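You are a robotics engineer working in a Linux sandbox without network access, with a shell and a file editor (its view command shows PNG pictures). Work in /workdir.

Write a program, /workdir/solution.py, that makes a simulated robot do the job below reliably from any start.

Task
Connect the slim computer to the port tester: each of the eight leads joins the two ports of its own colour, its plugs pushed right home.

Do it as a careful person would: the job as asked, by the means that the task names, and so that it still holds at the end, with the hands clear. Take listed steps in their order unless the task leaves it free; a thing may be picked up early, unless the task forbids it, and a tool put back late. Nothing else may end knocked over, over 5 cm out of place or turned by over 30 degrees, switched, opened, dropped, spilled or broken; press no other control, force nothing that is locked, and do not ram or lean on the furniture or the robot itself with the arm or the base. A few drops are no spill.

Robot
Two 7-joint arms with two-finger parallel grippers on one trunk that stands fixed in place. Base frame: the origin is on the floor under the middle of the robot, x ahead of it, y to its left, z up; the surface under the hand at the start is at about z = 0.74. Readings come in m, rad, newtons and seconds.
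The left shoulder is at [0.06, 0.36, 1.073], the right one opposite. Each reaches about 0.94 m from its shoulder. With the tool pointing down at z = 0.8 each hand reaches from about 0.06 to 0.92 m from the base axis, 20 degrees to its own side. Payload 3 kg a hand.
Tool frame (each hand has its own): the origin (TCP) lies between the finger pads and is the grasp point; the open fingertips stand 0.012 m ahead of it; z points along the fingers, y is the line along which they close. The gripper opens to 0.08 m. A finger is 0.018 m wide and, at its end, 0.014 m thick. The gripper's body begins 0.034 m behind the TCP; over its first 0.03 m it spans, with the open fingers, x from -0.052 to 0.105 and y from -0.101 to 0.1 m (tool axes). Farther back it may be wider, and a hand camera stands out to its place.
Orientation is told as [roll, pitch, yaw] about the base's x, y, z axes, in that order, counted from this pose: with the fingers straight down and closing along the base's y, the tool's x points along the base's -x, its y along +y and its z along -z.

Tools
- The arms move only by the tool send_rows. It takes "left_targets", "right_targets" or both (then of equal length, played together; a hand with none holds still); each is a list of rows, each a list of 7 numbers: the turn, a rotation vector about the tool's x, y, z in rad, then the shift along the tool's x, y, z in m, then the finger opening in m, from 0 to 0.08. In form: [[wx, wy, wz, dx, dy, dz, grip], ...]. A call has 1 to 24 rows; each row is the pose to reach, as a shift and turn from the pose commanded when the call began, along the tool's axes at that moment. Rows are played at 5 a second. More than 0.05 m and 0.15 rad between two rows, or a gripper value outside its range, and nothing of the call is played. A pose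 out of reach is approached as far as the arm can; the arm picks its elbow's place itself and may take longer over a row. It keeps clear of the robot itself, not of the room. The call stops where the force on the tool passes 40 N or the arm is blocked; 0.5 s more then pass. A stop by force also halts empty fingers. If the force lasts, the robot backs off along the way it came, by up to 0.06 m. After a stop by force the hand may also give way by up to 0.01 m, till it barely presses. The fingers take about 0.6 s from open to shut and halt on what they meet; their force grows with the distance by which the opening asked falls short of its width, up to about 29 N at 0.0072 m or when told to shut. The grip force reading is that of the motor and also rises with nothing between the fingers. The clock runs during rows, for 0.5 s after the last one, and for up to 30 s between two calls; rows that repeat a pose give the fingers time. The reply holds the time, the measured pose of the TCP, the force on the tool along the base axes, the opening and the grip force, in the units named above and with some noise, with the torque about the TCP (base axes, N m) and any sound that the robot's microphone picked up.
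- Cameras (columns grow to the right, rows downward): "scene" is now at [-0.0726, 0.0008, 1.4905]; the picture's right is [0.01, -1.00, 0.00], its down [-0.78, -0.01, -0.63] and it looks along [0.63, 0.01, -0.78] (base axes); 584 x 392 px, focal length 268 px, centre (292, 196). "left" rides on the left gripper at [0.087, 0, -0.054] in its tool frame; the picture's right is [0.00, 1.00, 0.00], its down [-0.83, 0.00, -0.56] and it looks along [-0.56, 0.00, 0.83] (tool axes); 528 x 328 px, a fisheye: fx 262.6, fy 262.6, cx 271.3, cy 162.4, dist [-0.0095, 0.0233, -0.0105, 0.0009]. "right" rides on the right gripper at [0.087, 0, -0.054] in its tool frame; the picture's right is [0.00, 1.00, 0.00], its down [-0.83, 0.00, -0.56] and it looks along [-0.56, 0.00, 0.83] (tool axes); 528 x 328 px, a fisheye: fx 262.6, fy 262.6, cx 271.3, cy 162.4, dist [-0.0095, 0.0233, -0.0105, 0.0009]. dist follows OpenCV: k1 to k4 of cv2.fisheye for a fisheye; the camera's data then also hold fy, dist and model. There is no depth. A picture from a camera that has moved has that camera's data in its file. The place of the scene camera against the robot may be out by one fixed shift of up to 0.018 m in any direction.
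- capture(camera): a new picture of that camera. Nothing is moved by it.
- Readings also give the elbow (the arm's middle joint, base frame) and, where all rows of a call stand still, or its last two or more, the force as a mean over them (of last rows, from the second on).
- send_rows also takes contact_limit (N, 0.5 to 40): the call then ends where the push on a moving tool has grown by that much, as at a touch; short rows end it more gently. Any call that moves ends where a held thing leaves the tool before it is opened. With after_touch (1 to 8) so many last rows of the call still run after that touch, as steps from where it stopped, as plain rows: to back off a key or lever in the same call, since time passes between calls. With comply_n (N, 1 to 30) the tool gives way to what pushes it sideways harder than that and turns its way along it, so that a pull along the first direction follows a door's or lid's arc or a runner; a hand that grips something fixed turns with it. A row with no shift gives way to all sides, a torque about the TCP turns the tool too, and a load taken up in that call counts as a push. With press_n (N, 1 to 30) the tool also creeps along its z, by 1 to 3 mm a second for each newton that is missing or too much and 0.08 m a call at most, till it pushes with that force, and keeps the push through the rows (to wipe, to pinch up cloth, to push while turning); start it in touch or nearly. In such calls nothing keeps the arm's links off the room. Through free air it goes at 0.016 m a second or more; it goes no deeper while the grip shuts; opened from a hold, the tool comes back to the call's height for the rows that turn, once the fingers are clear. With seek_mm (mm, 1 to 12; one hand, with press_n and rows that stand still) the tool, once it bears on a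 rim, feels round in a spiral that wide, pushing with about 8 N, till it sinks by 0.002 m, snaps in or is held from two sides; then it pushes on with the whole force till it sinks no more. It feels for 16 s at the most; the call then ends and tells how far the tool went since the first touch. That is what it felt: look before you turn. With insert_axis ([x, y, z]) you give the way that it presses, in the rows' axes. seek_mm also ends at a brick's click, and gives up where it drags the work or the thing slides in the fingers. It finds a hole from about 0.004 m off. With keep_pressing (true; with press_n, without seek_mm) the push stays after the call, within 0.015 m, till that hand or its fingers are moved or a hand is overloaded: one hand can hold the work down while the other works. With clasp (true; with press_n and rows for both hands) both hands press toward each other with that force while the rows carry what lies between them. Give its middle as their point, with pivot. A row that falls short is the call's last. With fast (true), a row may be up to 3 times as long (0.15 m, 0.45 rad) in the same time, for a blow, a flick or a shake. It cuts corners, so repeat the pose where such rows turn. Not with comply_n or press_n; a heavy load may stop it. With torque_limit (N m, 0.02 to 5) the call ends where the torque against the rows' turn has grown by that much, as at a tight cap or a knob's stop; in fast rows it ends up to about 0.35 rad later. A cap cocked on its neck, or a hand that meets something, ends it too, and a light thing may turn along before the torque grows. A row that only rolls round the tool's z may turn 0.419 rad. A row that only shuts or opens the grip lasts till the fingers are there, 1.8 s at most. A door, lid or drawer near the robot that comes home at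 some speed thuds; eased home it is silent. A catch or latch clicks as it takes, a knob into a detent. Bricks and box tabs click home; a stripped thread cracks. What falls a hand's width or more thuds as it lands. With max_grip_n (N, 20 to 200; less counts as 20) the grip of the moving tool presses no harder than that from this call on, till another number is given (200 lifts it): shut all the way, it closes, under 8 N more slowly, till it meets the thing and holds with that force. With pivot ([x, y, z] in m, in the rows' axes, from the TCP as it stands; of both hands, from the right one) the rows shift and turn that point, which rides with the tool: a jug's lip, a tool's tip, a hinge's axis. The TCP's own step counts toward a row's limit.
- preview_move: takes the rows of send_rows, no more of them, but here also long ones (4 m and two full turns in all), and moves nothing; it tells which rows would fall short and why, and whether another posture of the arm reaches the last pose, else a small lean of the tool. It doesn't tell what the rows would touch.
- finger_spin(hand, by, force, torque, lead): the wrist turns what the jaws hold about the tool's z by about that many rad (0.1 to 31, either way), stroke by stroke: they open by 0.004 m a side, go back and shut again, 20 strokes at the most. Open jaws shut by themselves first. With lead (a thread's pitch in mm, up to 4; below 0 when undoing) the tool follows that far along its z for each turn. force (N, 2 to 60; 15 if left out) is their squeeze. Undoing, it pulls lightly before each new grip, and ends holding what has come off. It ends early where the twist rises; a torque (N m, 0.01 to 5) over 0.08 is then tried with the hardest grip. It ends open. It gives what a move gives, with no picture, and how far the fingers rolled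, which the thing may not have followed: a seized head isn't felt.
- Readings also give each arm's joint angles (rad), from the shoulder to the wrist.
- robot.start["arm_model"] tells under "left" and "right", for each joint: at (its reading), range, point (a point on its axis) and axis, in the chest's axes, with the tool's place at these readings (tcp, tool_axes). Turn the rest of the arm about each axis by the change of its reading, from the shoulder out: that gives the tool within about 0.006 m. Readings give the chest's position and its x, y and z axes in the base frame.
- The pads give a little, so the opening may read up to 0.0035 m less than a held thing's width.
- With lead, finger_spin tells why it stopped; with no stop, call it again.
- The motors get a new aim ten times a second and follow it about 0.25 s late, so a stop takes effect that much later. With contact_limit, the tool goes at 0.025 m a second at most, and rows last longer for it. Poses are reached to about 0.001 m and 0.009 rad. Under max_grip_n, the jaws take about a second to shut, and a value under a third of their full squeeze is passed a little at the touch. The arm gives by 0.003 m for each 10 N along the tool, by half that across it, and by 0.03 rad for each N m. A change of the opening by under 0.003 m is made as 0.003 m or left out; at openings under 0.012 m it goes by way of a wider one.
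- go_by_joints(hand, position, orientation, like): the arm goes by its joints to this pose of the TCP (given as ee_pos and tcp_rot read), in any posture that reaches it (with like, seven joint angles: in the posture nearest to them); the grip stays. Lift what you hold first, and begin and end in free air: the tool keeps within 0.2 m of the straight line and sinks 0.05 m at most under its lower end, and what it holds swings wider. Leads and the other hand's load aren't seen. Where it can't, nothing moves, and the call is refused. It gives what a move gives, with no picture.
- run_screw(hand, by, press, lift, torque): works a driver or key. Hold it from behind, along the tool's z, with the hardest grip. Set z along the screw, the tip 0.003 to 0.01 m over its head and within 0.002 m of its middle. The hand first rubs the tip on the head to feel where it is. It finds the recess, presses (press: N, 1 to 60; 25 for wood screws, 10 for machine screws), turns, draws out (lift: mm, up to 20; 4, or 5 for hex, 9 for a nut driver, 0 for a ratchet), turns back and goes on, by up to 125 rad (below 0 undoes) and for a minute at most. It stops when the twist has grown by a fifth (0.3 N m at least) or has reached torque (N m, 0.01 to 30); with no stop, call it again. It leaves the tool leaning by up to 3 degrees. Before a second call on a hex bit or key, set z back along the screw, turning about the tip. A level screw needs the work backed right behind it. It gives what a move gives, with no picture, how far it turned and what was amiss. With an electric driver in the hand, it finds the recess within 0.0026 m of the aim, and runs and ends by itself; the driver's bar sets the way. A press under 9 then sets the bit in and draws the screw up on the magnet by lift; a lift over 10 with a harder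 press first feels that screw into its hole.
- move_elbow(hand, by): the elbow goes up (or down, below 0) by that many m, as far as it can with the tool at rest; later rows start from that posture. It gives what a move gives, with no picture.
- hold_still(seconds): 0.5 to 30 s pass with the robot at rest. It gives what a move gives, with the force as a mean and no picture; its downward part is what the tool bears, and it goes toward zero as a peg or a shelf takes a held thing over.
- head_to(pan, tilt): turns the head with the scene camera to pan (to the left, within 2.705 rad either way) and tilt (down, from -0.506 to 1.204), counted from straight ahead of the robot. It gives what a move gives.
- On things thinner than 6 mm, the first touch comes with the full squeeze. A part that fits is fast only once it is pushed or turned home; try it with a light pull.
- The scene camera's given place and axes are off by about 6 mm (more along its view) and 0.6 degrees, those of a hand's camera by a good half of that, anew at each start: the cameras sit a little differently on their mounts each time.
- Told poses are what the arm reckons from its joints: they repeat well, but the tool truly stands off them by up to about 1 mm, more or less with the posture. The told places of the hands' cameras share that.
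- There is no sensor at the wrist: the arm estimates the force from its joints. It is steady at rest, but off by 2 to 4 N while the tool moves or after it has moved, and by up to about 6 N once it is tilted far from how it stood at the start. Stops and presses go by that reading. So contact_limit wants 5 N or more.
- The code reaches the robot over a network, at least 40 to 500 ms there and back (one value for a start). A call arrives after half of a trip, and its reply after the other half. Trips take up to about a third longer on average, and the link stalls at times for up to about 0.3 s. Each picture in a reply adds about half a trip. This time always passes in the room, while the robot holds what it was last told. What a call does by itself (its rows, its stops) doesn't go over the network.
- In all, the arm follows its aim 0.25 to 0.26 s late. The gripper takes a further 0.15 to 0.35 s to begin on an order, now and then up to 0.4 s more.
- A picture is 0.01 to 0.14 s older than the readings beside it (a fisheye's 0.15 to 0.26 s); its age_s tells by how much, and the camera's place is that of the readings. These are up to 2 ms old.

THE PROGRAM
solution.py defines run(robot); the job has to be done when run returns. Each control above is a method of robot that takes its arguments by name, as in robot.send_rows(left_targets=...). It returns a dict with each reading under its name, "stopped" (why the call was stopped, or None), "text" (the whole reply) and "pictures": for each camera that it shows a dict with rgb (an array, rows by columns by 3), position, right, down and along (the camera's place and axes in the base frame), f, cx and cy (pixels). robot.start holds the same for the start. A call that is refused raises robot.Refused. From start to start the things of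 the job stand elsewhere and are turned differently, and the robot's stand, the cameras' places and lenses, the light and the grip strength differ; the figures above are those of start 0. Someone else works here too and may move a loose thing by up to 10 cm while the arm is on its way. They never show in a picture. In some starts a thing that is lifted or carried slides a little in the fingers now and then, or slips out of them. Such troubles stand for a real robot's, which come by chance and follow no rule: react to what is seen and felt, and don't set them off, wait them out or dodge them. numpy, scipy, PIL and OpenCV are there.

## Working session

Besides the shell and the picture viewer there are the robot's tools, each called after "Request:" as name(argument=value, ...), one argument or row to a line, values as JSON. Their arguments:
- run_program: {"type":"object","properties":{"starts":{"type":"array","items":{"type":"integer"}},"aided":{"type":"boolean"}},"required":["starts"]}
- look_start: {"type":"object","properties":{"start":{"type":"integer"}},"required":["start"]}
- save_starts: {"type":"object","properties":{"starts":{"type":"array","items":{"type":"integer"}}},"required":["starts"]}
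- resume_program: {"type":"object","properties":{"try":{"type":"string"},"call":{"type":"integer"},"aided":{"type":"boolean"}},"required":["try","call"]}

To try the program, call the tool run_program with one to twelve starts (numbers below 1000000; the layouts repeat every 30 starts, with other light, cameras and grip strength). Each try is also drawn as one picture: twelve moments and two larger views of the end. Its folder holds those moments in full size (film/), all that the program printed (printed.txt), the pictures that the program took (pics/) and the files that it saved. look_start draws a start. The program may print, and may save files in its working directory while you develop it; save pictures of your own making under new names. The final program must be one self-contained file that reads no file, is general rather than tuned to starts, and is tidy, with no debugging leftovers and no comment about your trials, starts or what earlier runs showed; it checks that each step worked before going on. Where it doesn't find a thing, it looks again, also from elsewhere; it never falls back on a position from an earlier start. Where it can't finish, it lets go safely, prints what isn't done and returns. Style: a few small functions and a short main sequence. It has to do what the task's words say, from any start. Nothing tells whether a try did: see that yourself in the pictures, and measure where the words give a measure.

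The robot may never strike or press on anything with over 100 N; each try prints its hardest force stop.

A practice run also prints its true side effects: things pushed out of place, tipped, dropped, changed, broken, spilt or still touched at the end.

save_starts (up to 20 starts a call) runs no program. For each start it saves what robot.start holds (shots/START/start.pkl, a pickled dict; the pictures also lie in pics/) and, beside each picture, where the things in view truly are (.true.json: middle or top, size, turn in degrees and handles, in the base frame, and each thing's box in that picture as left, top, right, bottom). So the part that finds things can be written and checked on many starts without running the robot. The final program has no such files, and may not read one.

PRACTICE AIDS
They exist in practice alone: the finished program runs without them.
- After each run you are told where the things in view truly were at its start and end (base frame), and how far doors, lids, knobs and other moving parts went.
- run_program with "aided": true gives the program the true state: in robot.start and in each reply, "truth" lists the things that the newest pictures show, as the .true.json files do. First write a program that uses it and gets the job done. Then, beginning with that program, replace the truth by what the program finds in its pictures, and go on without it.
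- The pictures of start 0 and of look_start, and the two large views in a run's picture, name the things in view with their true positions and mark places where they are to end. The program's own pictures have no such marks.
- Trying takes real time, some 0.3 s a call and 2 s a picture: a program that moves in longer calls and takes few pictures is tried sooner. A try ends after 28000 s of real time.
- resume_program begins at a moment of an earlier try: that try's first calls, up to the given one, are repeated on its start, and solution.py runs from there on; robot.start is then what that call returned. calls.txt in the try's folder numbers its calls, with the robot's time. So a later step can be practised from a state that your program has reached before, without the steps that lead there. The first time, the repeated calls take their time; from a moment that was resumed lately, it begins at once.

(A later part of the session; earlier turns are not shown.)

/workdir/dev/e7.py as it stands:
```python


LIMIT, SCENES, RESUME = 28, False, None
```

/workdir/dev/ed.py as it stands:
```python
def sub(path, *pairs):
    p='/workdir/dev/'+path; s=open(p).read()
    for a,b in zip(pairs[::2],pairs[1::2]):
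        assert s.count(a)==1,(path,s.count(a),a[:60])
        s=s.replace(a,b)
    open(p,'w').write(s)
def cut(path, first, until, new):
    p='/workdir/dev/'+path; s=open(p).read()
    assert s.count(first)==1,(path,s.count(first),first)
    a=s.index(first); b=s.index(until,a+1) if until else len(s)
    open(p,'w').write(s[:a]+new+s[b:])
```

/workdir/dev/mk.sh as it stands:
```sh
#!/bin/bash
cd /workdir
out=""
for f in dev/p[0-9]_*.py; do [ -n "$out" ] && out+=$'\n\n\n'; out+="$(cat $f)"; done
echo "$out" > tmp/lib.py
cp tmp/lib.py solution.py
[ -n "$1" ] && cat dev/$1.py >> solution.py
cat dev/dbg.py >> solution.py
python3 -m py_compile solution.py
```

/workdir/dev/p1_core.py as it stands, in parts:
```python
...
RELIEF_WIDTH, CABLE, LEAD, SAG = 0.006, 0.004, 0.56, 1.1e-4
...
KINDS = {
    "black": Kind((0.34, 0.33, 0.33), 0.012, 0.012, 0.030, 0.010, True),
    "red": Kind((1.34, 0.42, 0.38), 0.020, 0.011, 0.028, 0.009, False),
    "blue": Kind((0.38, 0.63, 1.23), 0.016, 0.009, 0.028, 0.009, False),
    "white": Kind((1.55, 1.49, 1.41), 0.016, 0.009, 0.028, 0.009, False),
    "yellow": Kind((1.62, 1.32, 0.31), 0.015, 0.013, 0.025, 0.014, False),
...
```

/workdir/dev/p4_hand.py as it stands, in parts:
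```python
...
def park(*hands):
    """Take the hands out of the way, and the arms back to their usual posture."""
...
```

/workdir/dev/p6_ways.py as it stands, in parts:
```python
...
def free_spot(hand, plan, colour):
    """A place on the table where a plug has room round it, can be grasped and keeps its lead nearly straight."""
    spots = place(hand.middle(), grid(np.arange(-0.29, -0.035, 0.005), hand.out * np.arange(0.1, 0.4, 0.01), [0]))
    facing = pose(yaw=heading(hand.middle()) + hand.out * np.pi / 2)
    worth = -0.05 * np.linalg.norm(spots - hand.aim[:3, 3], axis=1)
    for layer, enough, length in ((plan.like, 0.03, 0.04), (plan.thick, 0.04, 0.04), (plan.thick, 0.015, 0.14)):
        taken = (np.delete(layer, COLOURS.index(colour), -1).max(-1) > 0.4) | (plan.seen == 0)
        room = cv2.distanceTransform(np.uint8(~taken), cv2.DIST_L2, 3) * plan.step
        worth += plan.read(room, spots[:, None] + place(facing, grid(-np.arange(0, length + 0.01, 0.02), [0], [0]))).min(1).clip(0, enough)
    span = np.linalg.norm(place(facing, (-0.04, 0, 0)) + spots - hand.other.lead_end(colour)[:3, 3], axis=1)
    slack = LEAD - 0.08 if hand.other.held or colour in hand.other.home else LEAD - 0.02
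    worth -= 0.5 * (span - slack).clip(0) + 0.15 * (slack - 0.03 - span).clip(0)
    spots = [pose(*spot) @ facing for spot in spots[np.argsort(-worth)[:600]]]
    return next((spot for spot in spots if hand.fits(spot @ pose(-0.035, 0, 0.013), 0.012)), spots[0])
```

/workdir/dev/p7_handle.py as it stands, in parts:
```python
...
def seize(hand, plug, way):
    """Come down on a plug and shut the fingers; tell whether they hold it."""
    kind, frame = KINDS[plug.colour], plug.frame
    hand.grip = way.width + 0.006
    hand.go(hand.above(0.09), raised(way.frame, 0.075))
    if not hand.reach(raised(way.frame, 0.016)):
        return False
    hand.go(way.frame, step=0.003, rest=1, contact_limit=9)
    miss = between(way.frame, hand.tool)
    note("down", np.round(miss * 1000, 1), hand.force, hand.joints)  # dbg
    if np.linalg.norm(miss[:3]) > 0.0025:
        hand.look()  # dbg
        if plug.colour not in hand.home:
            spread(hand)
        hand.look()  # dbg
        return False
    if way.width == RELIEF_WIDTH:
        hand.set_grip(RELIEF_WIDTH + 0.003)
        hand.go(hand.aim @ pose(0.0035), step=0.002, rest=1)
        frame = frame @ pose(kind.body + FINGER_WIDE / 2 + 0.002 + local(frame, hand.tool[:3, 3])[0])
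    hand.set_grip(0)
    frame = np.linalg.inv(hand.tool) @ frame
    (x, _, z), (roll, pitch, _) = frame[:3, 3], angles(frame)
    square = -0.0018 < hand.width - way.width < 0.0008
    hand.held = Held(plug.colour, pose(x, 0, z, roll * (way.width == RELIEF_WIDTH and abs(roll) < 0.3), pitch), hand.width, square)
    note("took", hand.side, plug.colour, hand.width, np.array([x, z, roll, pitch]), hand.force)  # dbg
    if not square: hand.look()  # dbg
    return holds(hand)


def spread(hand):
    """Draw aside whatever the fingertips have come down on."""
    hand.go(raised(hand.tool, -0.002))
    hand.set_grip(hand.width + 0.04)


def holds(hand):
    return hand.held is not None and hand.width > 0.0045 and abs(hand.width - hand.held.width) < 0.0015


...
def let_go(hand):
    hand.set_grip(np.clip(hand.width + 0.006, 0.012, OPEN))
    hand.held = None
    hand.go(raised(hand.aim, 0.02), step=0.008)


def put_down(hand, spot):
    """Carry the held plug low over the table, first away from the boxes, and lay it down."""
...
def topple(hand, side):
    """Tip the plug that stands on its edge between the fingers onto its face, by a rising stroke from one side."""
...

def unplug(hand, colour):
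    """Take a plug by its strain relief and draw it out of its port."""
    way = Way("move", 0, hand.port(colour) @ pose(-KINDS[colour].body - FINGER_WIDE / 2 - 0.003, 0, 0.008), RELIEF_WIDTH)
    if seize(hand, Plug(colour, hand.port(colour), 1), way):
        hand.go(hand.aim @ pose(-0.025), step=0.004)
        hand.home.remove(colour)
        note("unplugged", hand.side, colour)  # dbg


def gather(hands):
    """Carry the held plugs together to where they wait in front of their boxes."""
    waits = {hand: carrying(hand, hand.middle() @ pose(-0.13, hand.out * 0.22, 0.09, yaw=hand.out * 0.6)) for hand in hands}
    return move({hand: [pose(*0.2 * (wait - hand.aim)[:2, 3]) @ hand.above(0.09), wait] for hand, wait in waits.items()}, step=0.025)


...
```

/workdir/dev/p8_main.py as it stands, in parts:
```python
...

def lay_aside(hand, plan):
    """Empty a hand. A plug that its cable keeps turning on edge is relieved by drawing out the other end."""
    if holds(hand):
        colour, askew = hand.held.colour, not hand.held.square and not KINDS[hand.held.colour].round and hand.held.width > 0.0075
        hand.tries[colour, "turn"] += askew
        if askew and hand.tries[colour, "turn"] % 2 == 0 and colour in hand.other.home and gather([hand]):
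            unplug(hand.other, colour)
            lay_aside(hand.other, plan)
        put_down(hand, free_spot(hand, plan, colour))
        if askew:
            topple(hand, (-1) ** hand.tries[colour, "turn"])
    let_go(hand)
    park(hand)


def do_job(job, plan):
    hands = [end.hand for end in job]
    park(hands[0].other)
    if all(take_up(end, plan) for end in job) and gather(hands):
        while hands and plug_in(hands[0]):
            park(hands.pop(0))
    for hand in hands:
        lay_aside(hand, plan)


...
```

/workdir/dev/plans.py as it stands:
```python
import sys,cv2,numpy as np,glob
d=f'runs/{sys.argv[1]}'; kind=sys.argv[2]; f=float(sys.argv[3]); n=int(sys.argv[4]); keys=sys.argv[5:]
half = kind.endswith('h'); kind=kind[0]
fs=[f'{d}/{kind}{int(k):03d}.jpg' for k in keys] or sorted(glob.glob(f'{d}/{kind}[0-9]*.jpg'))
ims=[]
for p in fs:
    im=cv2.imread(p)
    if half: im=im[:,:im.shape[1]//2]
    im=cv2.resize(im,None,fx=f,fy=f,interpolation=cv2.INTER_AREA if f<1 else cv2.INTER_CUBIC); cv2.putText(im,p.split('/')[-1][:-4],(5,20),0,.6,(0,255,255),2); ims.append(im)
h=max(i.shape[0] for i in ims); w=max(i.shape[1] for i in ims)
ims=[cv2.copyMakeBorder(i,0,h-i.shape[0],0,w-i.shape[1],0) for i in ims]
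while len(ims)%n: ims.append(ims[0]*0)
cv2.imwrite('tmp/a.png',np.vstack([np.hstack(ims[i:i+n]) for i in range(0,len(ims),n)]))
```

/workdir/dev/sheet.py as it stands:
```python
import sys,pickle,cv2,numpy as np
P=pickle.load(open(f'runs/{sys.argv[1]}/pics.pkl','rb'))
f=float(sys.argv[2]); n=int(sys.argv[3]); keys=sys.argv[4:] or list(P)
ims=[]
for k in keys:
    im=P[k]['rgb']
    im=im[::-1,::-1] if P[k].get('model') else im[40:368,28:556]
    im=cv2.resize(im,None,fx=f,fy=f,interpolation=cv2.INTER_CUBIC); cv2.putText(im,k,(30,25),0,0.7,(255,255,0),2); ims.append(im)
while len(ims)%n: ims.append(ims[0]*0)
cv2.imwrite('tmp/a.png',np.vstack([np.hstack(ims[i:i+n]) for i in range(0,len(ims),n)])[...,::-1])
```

View /workdir/tmp/a.png

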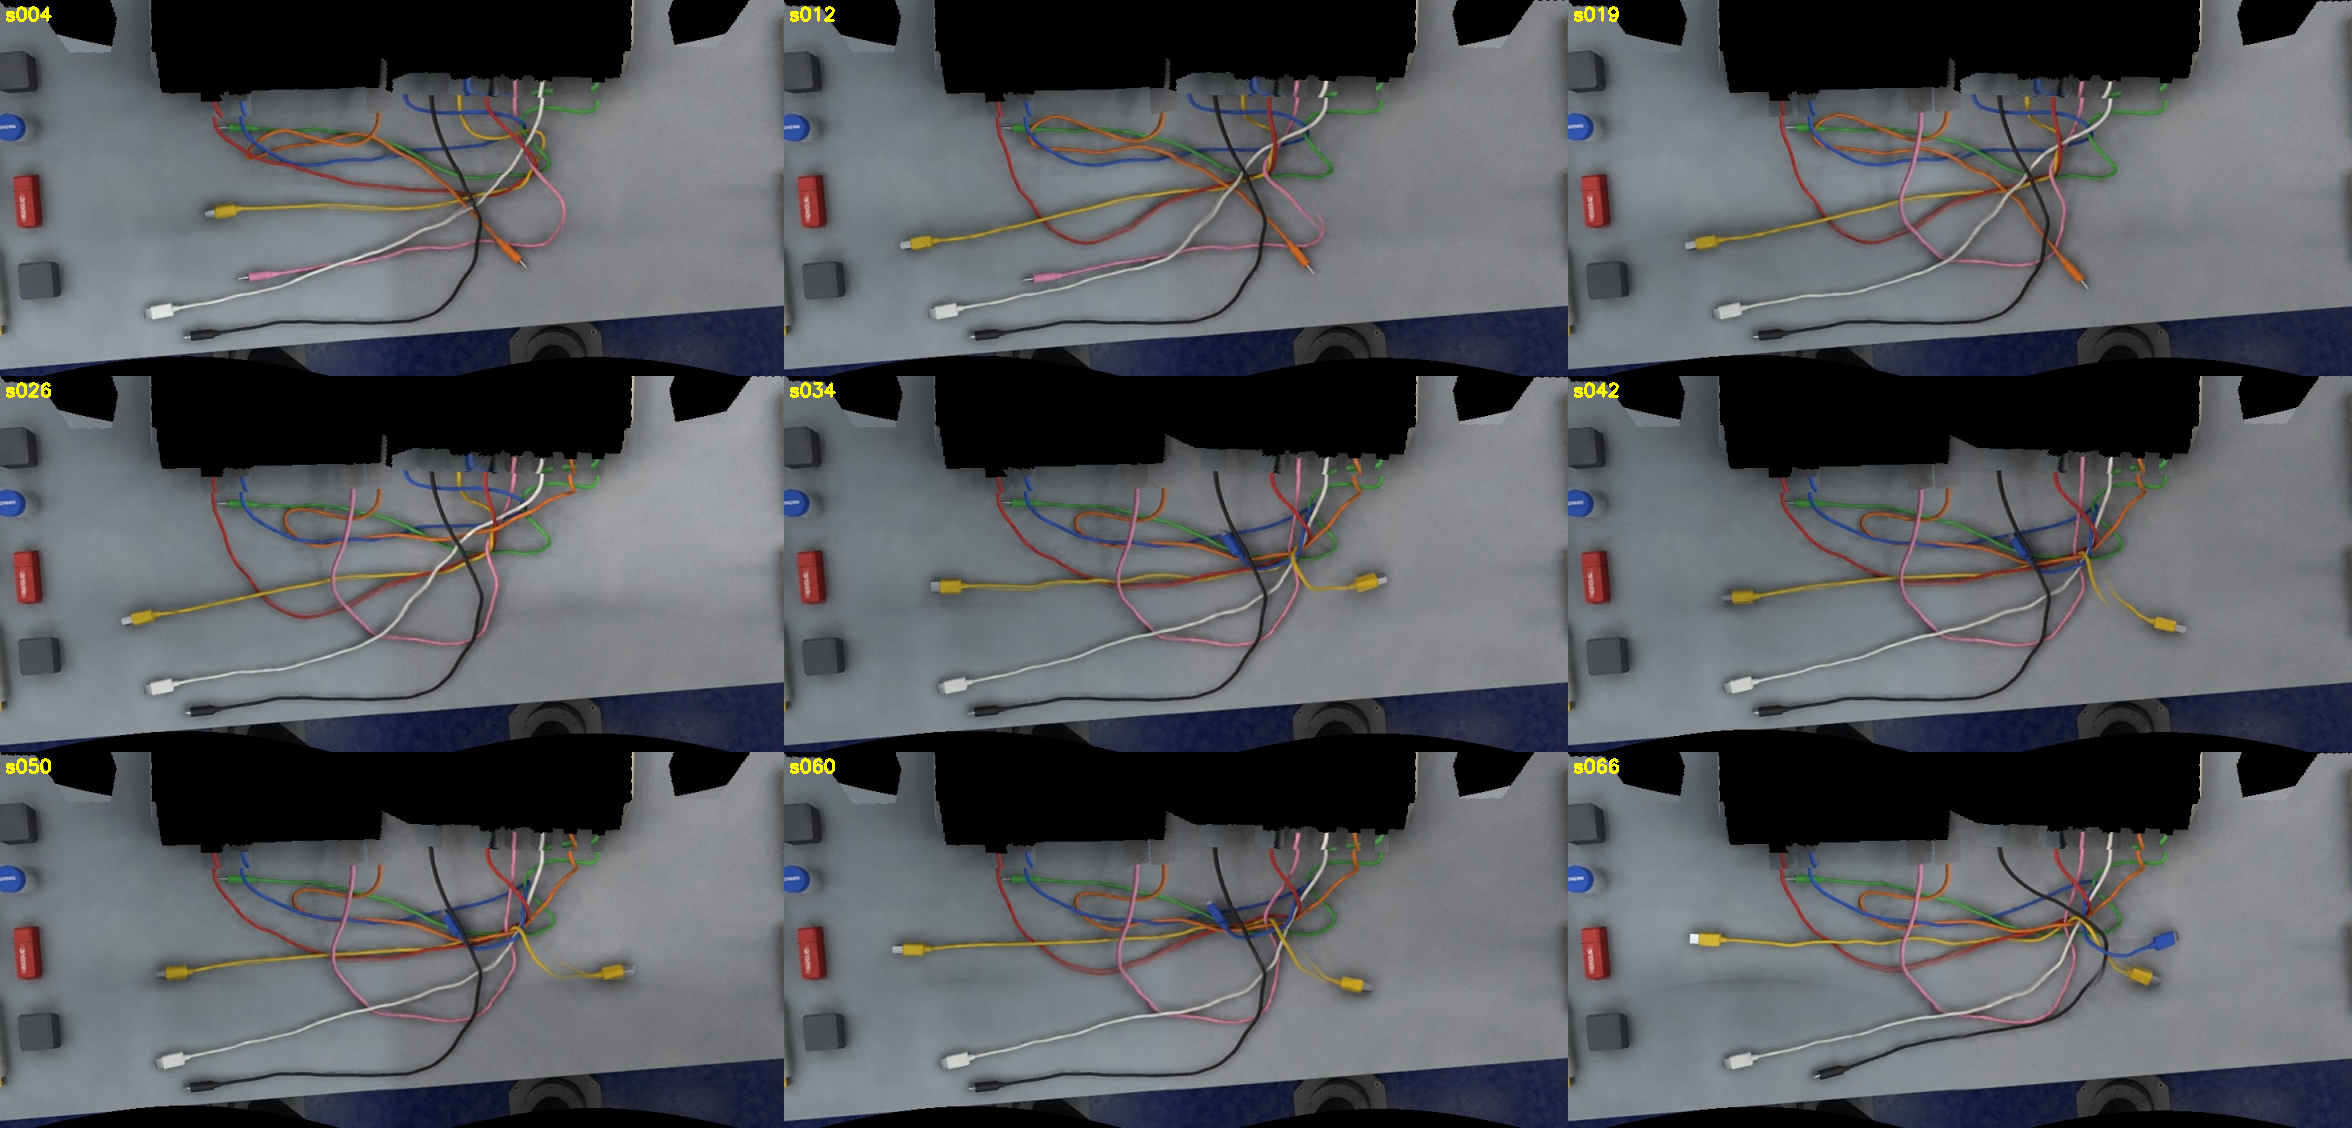

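```bash
cd /workdir; cat > tmp/edit.py <<'EOF'
import sys; sys.path.insert(0,'/workdir/dev')
from ed import *
cut('p7_handle.py','def unplug','def gather','')
sub('p7_handle.py','''        if plug.colour not in hand.home:
            spread(hand)
''','''        spread(hand)
''')
cut('p8_main.py','def lay_aside','def do_job','''def lay_aside(hand, plan):
    """Empty a hand; a flat plug that it holds on edge is turned onto its face."""
    if holds(hand):
        colour = hand.held.colour
        put_down(hand, free_spot(hand, plan, colour))
        if not hand.held.square and not KINDS[colour].round and hand.width > RELIEF_WIDTH + 0.002:
            hand.tries[colour, "topple"] += 1
            topple(hand, (-1) ** hand.tries[colour, "topple"])
    let_go(hand)
    park(hand)


''')
sub('p6_ways.py','''    slack = LEAD - 0.08 if hand.other.held or colour in hand.other.home else LEAD - 0.02
    worth -= 0.5 * (span - slack).clip(0) + 0.15 * (slack - 0.03 - span).clip(0)
''','''    least, most = (0.35, LEAD - 0.1) if hand.other.held or colour in hand.other.home else (LEAD - 0.06, LEAD - 0.01)
    worth -= 0.5 * (span - most).clip(0) + 0.15 * (least - span).clip(0)
''')
EOF
python3 tmp/edit.py && sed -i 's/= 28,/= 20,/' dev/e7.py && dev/mk.sh e7 && echo ok
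```

```text
ok
```

Request:
run_program(
  starts=[90,96],
)

```text
start 90: the program ran to its end; ended at 1748 s after 967 calls; force stops 0; side effects: none; picture: runs/024_start90/film.png
truly, at the start (base frame, m): black test lead middle [0.322, 0.001, 0.742]; black test plug middle [0.313, 0.305, 0.746], turned 2.0 degrees; black test plug middle [0.331, -0.302, 0.746], turned -178.0 degrees; red test lead middle [0.451, 0.037, 0.744]; red test plug middle [0.428, 0.338, 0.745], turned 5.0 degrees; red test plug middle [0.49, -0.262, 0.746], turned -165.0 degrees; blue test lead middle [0.522, 0.017, 0.742]; blue test plug middle [0.509, 0.319, 0.744], turned 3.0 degrees; blue test plug middle [0.536, -0.285, 0.744], turned -177.0 degrees; white test lead middle [0.349, 0.093, 0.742]; white test plug middle [0.346, 0.395, 0.744], turned 1.0 degrees; white test plug middle [0.352, -0.21, 0.744], turned -179.0 degrees; yellow test lead middle [0.463, -0.037, 0.743]; yellow test plug middle [0.453, 0.265, 0.746], turned 3.0 degrees; yellow test plug middle [0.471, -0.339, 0.746], turned -177.0 degrees; green test lead middle [0.572, 0.007, 0.742]
truly, at the end (base frame, m): black test lead middle [0.468, 0.125, 0.759]; black test plug middle [0.608, 0.29, 0.782], turned -93.0 degrees; black test plug middle [0.603, -0.047, 0.782], turned -96.0 degrees; red test lead middle [0.48, 0.056, 0.757]; red test plug middle [0.607, 0.26, 0.782], turned -93.0 degrees; red test plug middle [0.597, -0.107, 0.782], turned -95.0 degrees; blue test lead middle [0.455, 0.135, 0.75]; blue test plug middle [0.452, 0.349, 0.748], turned 179.0 degrees; blue test plug middle [0.606, -0.017, 0.782], turned -96.0 degrees; white test lead middle [0.467, 0.028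, 0.763]; white test plug middle [0.603, 0.2, 0.782], turned -94.0 degrees; white test plug middle [0.591, -0.167, 0.782], turned -96.0 degrees; yellow test lead middle [0.484, 0.019, 0.756]; yellow test plug middle [0.604, 0.17, 0.782], turned -94.0 degrees; yellow test plug middle [0.603, -0.077, 0.782], turned -97.0 degrees; green test lead middle [0.507, -0.017, 0.754]

start 96: the program ran to its end; ended at 1493 s after 940 calls; force stops 0; side effects: none; picture: runs/024_start96/film.png
truly, at the start (base frame, m): black test lead middle [0.445, -0.103, 0.743]; black test plug middle [0.441, 0.198, 0.746], turned 1.0 degrees; black test plug middle [0.467, -0.403, 0.746], turned -178.0 degrees; red test lead middle [0.528, 0.005, 0.742]; red test plug middle [0.537, 0.307, 0.745], turned -2.0 degrees; red test plug middle [0.518, -0.297, 0.745], turned 178.0 degrees; blue test lead middle [0.655, -0.088, 0.742]; blue test plug middle [0.618, 0.211, 0.744], turned 9.0 degrees; blue test plug middle [0.698, -0.386, 0.744], turned -174.0 degrees; white test lead middle [0.448, 0.03, 0.743]; white test plug middle [0.446, 0.332, 0.744], turned 2.0 degrees; white test plug middle [0.469, -0.27, 0.745], turned -166.0 degrees; yellow test lead middle [0.607, -0.073, 0.742]; yellow test plug middle [0.569, 0.226, 0.746], turned 8.0 degrees; yellow test plug middle [0.646, -0.373, 0.746], turned -172.0 degrees; green test lead middle [0.664, -0.002, 0.743]
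truly, at the end (base frame, m): black test lead middle [0.56, 0.01, 0.758]; black test plug middle [0.672, 0.216, 0.782], turned -82.0 degrees; black test plug middle [0.692, -0.108, 0.782], turned -84.0 degrees; red test lead middle [0.582, -0.01, 0.756]; red test plug middle [0.677, 0.187, 0.782], turned -82.0 degrees; red test plug middle [0.696, -0.167, 0.782], turned -87.0 degrees; blue test lead middle [0.612, -0.033, 0.76]; blue test plug middle [0.681, 0.157, 0.783], turned -81.0 degrees; blue test plug middle [0.692, -0.077, 0.782], turned -87.0 degrees; white test lead middle [0.562, -0.041, 0.757]; white test plug middle [0.685, 0.128, 0.781], turned -82.0 degrees; white test plug middle [0.699, -0.227, 0.782], turned -88.0 degrees; yellow test lead middle [0.597, -0.061, 0.759]; yellow test plug middle [0.693, 0.099, 0.782], turned -82.0 degrees; yellow test plug middle [0.698, -0.137, 0.782], turned -87.0 degrees; green test lead middle [0.629, -0.004, 0.744]
```

```bash
cd /workdir; python3 dev/jobs.py 024_start90 024_start96;  python3 dev/plans.py 024_start90 sh 0.6 4
```

```text
== 024_start90
   20 left 5.5 blaredbluwhiyelgrepinora [0. 3.3 5.3 5.2 3. 0.8] [0.6147 0.1827 0.7815 -0.0004 0.001 -0.0579] 0.15 [1.0, 0.8, 0.9, 0.8, 1.0, 0.8, 0.8]
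   39 right 5.3 blublayelredpinwhioragre [-2.2 2.1 1.8 4.3 10. -7.2] [0.6084 -0.1236 0.7822 -0.0009 -0.0013 -0.1066] 0.17 [0.9, 0.8, 0.9, 0.9, 0.9, 0.9, 0.8
47 p20 Rblu insert 0.22: fit0.89 insert(0.2 b23 p0.34) w15.1
57 p22 Lblu insert 0.0: fit0.88 insert(0.0 b23) w15.1 OK0.4 x-9.5 x-9.5 x-8.6 x-7.4 ~ x0.8 <stopped in row 2 (left hand): the force on the tool changed by as much> put
145 p35 Lyel insert 1.0: fit0.86 insert(1.0 b20) w14.3
155 p37 Ryel insert 0.0: fit0.86 insert(0.0 b20) w14.3 OK-0.4 OK0.7
210 p45 Rred move 1.2: fit0.91 move(1.2 b23) w19.1 put
232 p51 Lpin insert 0.0: fit0.81 insert(0.0 b21) w8.6
241 p53 Rpin insert 0.0: fit0.79 insert(0.0 b21) w8.6 OK0.6 off [1.4 -1.1 -4.5] OK1.4
298 p61 Rgre rake 0.8: fit0.82 rake len0.107
320 p69 Lora insert 0.0: fit0.82 insert(0.05 b21) w8.4
329 p71 Rora insert 0.0: fit0.83 up[0.9, 2.7] insert(0.21 b28) w8.6 OK0.4 OK0.8
388 p79 Lgre move 1.58: fit0.81 move(1.58 b-2 p0.34) w8.6 put
410 p85 Rred insert 0.21: fit0.91 insert(0.21 b39) w5.9
421 p87 Lred insert 0.0: fit0.9 insert(0.0 b23) w19.3 OK2.5 OK-0.4
473 p95 Rgre rake 1.6: fit0.82 rake len0.092
496 p103 Rgre move 1.45: fit0.82 move(1.48 b-2 p0.17) w8.6 put
518 p109 Lgre insert 0.0: fit0.81 insert(0.0 b21) w8.6
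528 p111 Rgre insert 0.0: fit0.82 insert(0.0 b21) w8.6 OK0.1 OK1.7
585 p119 Lbla insert 0.21: fit0.86 insert(0.21 b41) w6.1
597 p121 Rbla insert 0.0: fit0.87 insert(0.0 b25) w10.9 OK2.1 OK0.8
651 p129 Lwhi insert 0.21: fit0.82 insert(0.21 b39) w5.7
663 p131 Rwhi insert 0.0: fit0.87 insert(0.0 b23) w15.1 x-7.2 OK1.7 off [1.2 -2. -5.] OK0.8
722 p140 Lblu insert 1.01: fit0.85 move(1.36 b30) w8.4 put
747 p148 Lblu insert 1.01: fit0.88 move(2.0 b23) w8.4 put
773 p156 Lblu insert 1.01: fit0.84 move(2.8 b23) w8.4 <stopped in row 4 (left hand): the force on the tool changed by as much> put
798 p164 Lblu insert 1.01: fit0.86 move(3.6 b23) w8.4 <stopped in row 4 (left hand): the force on the tool changed by as much> put
824 p172 Lblu insert 1.01: fit0.87 insert(3.51 b39) dn2.1 w5.5 x-10.3 x-9.1 x-8.4 x-8.8 x-8.5 <stopped in row 4 (left hand): the force on the tool changed by as much> put
888 p184 Lblu insert 1.81: fit0.88 insert(4.31 b39) dn1.9 w5.7 x-9.9 x-10.2 x-9.9 x-9.9 x-10.1 <stopped in row 4 (left hand): the force on the tool changed by as much> put
948 p196 Lblu insert 2.61: fit0.88 move(4.4 b23) w8.4 <stopped in row 4 (left hand): the force on the tool changed by as much> put
   967 Not plugged in on the left: blue
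== 024_start96
   20 left 4.8 blaredbluwhiyelgrepinora [-3. 0.6 -1.1 -2.5 7.3 0.8] [0.7009 0.1143 0.7819 0.0031 -0.0016 0.1455] 0.16 [1.0, 0.8, 0.9, 0.9, 1.0, 0.8, 0.8]
   39 right 5.1 blublayelredpinwhioragre [4.9 6.2 -2.8 2.5 -1.8 2.9] [0.7105 -0.1815 0.7819 0.0039 0.0011 0.0504] 0.12 [1.0, 0.7, 0.9, 0.9, 1.0, 0.9, 0.8]
47 p20 Lyel insert 0.0: fit0.87 insert(0.0 b20) w14.1
57 p22 Ryel insert 0.0: fit0.88 insert(0.0 b20) w14.2 OK-0.5 OK-0.3
114 p30 Lpin insert 0.51: fit0.79 insert(0.51 b37) dn1.2 w5.8
126 p32 Rpin insert 0.0: fit0.78 insert(0.06 b25) w8.5 OK-0.1 OK0.8
182 p40 Rgre move 2.68: fit0.82 move(2.68 b-2 p0.50) w0.0
201 p47 Lora insert 0.0: fit0.83 insert(0.0 b21) w8.6
211 p49 Rora insert 0.0: fit0.82 insert(0.0 b21) w8.5 OK1.1 OK0.4
268 p57 Rwhi insert 1.0: fit0.85 up[1.4, 2.4] insert(3.0 b23) w14.9
277 p59 Lwhi insert 0.21: fit0.85 insert(0.21 b39) w5.3 x-9.0 ~ OK0.1 ~ x-2.9 OK1.1
353 p69 Rred insert 0.21: fit0.91 insert(0.51 b39) w5.8
364 p71 Lred insert 0.0: fit0.9 insert(0.0 b23) w19.0 x-7.5 x-7.6 x-7.8 x-9.4 x-10.0 <stopped in row 4 (right hand): the force on the tool changed by as muc> put <stopped in row 4 (left hand): the force on the tool changed by as much> put
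432 p83 Rgre move 3.48: fit0.81 move(3.48 b-2 p0.50) w0.0
451 p90 Lblu rake 3.8: fit0.9 rake len0.067
473 p98 Lblu insert 1.21: fit0.87 insert(1.21 b39) w5.1
484 p100 Rblu insert 0.0: fit0.89 insert(0.0 b23) w15.0 BOXl85[-0.3, -0.0, -0.2, 0.9] ~ x-5.1 x-7.4 ~ x-4.9 x-7.5 x-7.4 put put
564 p112 Rred insert 1.01: fit0.9 up[0.9, 4.2] insert(1.01 b39) w5.1
575 p114 Lred insert 0.8: fit0.91 insert(0.8 b23) w19.0 OK-0.1 OK-0.2
628 p122 Lbla insert 0.21: fit0.84 insert(0.21 b41) w5.9
640 p124 Rbla insert 0.0: fit0.87 insert(0.0 b25) dn1.2 w10.6 OK1.2 OK0.5
692 p132 Lblu insert 1.01: fit0.88 up[-0.2, 3.0] insert(1.01 b39) dn1.1 w5.8
704 p134 Rblu insert 0.8: fit0.68 up[4.1, 3.3] insert(0.8 b23) w15.7 BOXl80[-0.8, 0.0, -0.1, -0.7] ~ OK1.2 x-7.6
757 p143 Rblu insert 5.11: fit0.88 up[1.1, 11.3] move(2.41 b36) w4.8 <stopped in row 4 (right hand): the force on the tool changed by as muc> put
782 p149 Rblu insert 1.6: fit0.88 up[0.1, 10.0] move(2.0 b22) w15.0 put
805 p155 Rblu insert 1.6: fit0.89 up[-0.1, 8.3] insert(1.6 b22) w15.0 OK0.1
840 p162 Rgre rake 7.3: fit0.82 rake dn1.8 len0.102
862 p170 Rgre rake 8.1: fit0.82 rake dn1.8 len0.102
883 p178 Rgre rake 8.9: fit0.82 rake dn1.9 len0.097
904 p186 Rgre rake 9.7: fit0.83 rake dn1.8 len0.097
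925 p194 Rgre rake 10.5: fit0.83 rake dn1.8 len0.097
   940 Not plugged in on the left: green
   940 Not plugged in on the right: green
```

View /workdir/tmp/a.png

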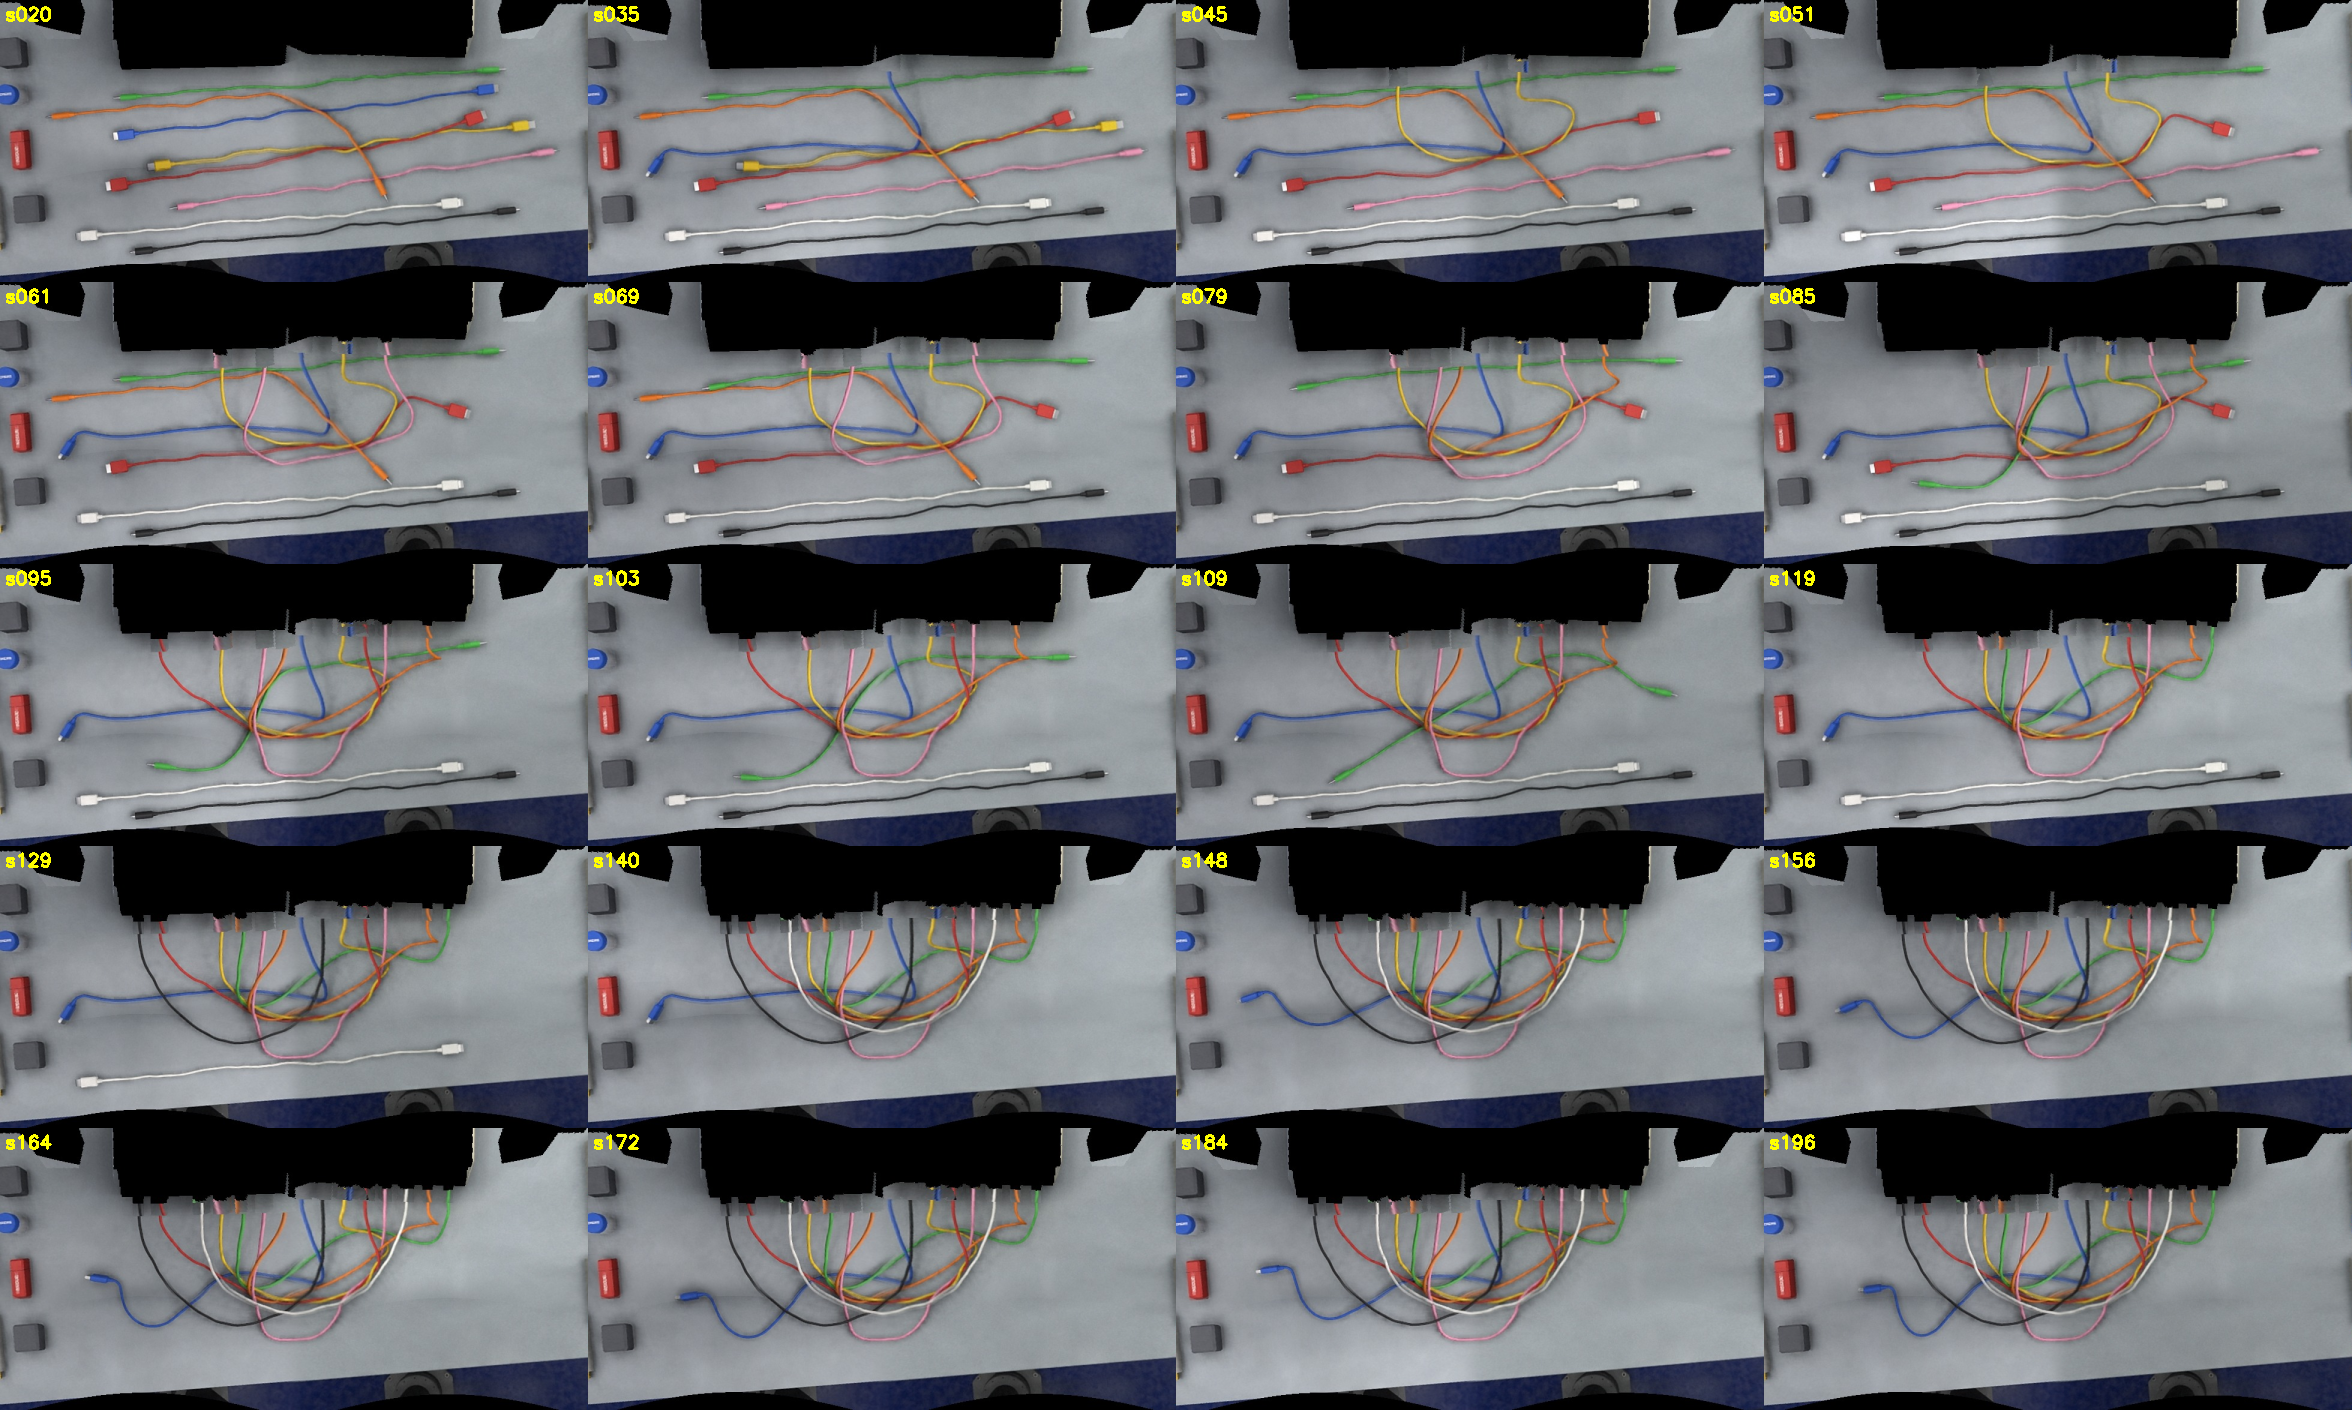

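```bash
cd /workdir; awk -F'[][ ]' '$2>=47 && $2<=140' runs/024_start90/log.txt | grep -v "  end \|CHECKPOINT\|joints" | cut -c1-170; python3 dev/sheet.py 024_start90 1.2 3 24 25 26 27 28 29 30 39 40
```

```text
[47 t=86 p20] JOB right blue insert 0.22
[51 t=91 p22] fit blue 0.89 [ 0.5365 -0.2989  0.7446] [-0.0201  0.0151 -1.5256] 1.9 [0.1 0.5]
[51 t=91 p22] WAY ('insert', np.float64(0.2), 0.016, array([-0.023 ,  0.0113,  0.34  ]))
[55 t=100 p22] down [-0.9  0.1  0.4 -4.2 -1.   0.6] [-0.1  0.   0.7] [-0.316  0.534  0.429  2.391  0.459  0.284  1.14 ]
[56 t=102 p22] took right blue 0.0151 [ 0.0263 -0.0034 -0.004  -0.347 ] [-1.4 -0.2  1. ]
[57 t=104 p22] JOB left blue insert 0.0
[61 t=110 p24] fit blue 0.88 [0.5083 0.3302 0.7439] [0.022  0.0207 1.6044] 0.4 [-0.6  0. ]
[61 t=110 p24] WAY ('insert', np.float64(0.0), 0.016, array([-0.023,  0.009,  0.   ]))
[65 t=119 p24] down [-0.5 -0.5  0.4 -3.  -3.  -0.4] [ 1.8 -1.9 -3.1] [ 0.051  0.447  0.045  2.505 -0.126  0.188  1.817]
[66 t=121 p24] took left blue 0.0151 [ 0.0235 -0.0095 -0.005   0.003 ] [ 2.  -2.  -3.5]
[70 t=128 p25] box right 143 [-0.3  0.3  0.2 -1.1  1.3 -0.7] 0.89
[73 t=134 p25]    push -11.0 [-10.7  -0.1   0.4] [-1.4 -1.1  0.3] 0.0149 0
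[74 t=135 p25]    push -9.0 [-8.9  0.2  0.9] [-4.3  0.   1.9] 0.0149 0
[75 t=136 p25]    push -7.0 [-7.6  0.5  0.9] [-4.5 -0.2  3. ] 0.0149 0
[76 t=138 p25]    push -5.0 [-6.6  0.1  1.2] [-7.4 -0.5  1.1] 0.0149 0
[77 t=139 p25]    push -3.0 [-5.4  0.2  1.1] [-9.1 -1.5  4.1] 0.0149 0
[78 t=140 p25]    push -1.0 [-4.7  0.5  0.8] [-12.5  -2.3   6.4] 0.0149 0
[79 t=142 p25]    push 1.0 [-4.1  0.5  0.9] [-14.9  -3.3   5. ] 0.0149 0
[80 t=143 p25]    reply: heard: snap
[80 t=143 p25]    push 3.0 [0.3 0.4 1.2] [-10.   -1.8   3. ] 0.0149 0
[81 t=144 p25]    push 5.0 [0.4 0.4 1.2] [-15.1  -3.1   6.7] 0.0149 0
[82 t=146 p25] pushed right blue (0, 0) 0.4 heard: snap
[84 t=150 p25]    off [ 1.2 -1.1 -0.1]
[87 t=157 p26] box left 154 [ 0.2 -0.3  0.   0.2 -0.4  1.4] 0.89
[90 t=162 p26]    push -11.0 [-11.4  -0.3  -0.6] [ 1.2 -1.4 -2.4] 0.0147 0
[91 t=164 p26]    push -9.0 [-9.8 -0.   0.3] [-2.  -1.3 -3.8] 0.0147 0
[92 t=165 p26]    push -7.0 [-9.7 -0.1  0.3] [-7.5  0.6 -1.9] 0.0147 0
[93 t=166 p26]    push -5.0 [-9.5 -0.1 -0.1] [-11.1   1.3  -2.8] 0.0147 0
[94 t=168 p26] pushed left blue (0, 0) -9.5 
[96 t=169 p27]    push -11.0 [-10.7  -0.4  -0.2] [ 1.5 -1.2 -2.4] 0.0147 0
[97 t=171 p27]    push -9.0 [-9.7 -0.2 -0.3] [ 1.6 -1.  -3.2] 0.0147 0
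[98 t=172 p27]    push -7.0 [-9.7 -0.1 -0.4] [-4.1 -0.9 -1.5] 0.0147 0
[99 t=173 p27]    push -5.0 [-9.5 -0.2 -0.7] [-11.2   0.8  -3.3] 0.0147 0
[100 t=175 p27] pushed left blue (0, 0.0015) -9.5 
[102 t=177 p28]    push -11.0 [-10.9  -0.3  -0.2] [ 1.1 -2.1 -1.6] 0.0147 0
[103 t=178 p28]    push -9.0 [-9.4 -0.2 -0.6] [-0.8 -2.3 -2.9] 0.0147 0
[104 t=179 p28]    push -7.0 [-9.5 -0.1 -0.4] [-4.5 -2.4 -3.3] 0.0147 0
[105 t=180 p28]    push -5.0 [-9.3 -0.2 -0.6] [-8.5 -1.7 -1.8] 0.0147 0
[106 t=182 p28]    push -3.0 [-8.6 -0.3 -1.4] [-13.2  -0.7  -3.6] 0.0147 0
[107 t=183 p28] pushed left blue (0, -0.0015) -8.6 
[109 t=185 p29]    push -11.0 [-10.9  -0.8   0.2] [ 0.3 -0.9 -2.7] 0.0147 0
[110 t=186 p29]    push -9.0 [-9.  -0.8  0. ] [ 0.2 -0.6 -3.3] 0.0147 0
[111 t=188 p29]    push -7.0 [-8.7 -0.9  0. ] [-5.1 -0.7 -0.7] 0.0147 0
[112 t=189 p29]    push -5.0 [-8.5 -0.9 -0.3] [-8.3 -1.1 -1.6] 0.0147 0
[113 t=190 p29]    push -3.0 [-8.1 -0.6 -1.4] [-9.3 -1.9 -3.8] 0.0147 0
[114 t=192 p29]    push -1.0 [-7.4 -0.7 -2.5] [-12.8  -2.6  -6.4] 0.0147 0
[115 t=193 p29] pushed left blue (0.0015, 0) -7.4 
[117 t=195 p30]    push -11.0 [-11.3  -0.3   0. ] [ 2.3 -0.6 -2.5] 0.0147 0
[118 t=196 p30]    push -9.0 [-9.7 -0.1 -0.1] [ 2.8 -1.6 -0.3] 0.0147 0
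[119 t=198 p30]    push -7.0 [-7.3 -0.9 -0.4] [ 1.4 -1.  -1.1] 0.0147 0
[120 t=199 p30]    push -5.0 [-7.2 -0.9 -0.5] [-4.2 -1.1 -0. ] 0.0147 0
[121 t=200 p30]    push -3.0 [-6.7 -0.8 -1. ] [-7.7 -1.8 -2.3] 0.0147 0
[122 t=201 p30]    push -1.0 [-5.8 -0.7 -1.8] [-9.9 -2.3 -4.8] 0.0149 0
[123 t=203 p30]    push 1.0 [-5.2 -0.8 -2.4] [-11.   -2.8  -5.8] 0.0149 0
[124 t=204 p30]    push 3.0 [-4.  -0.5 -2.8] [-16.   -2.5  -5.7] 0.0149 0
[126 t=208 p30]    push 3.6 [-1.2 -0.3 -1.9] [-14.   -0.9  -4.9] 0.0149 1
[127 t=209 p30]    push 4.9 [-0.9 -0.4 -1.8] [-14.8  -0.7  -5.8] 0.0149 1
[129 t=214 p30]    push 5.9 [ 0.8 -0.3 -1.3] [-9.  -1.9 -2.9] 0.0149 2
[130 t=215 p30] pushed left blue (-0.0015, 0) 0.8 
[134 t=224 p31]    reply: stopped in row 2 (left hand): the force on the tool changed by as much as was asked; the commanded pose now lies on the row's line, as far along
[134 t=224 p31] put [ 0.4909  0.3973  0.7544  0.     -0.003   1.4893] [  4.1  -2.5  18.    0.  -15.    4.7] 0.0149
```

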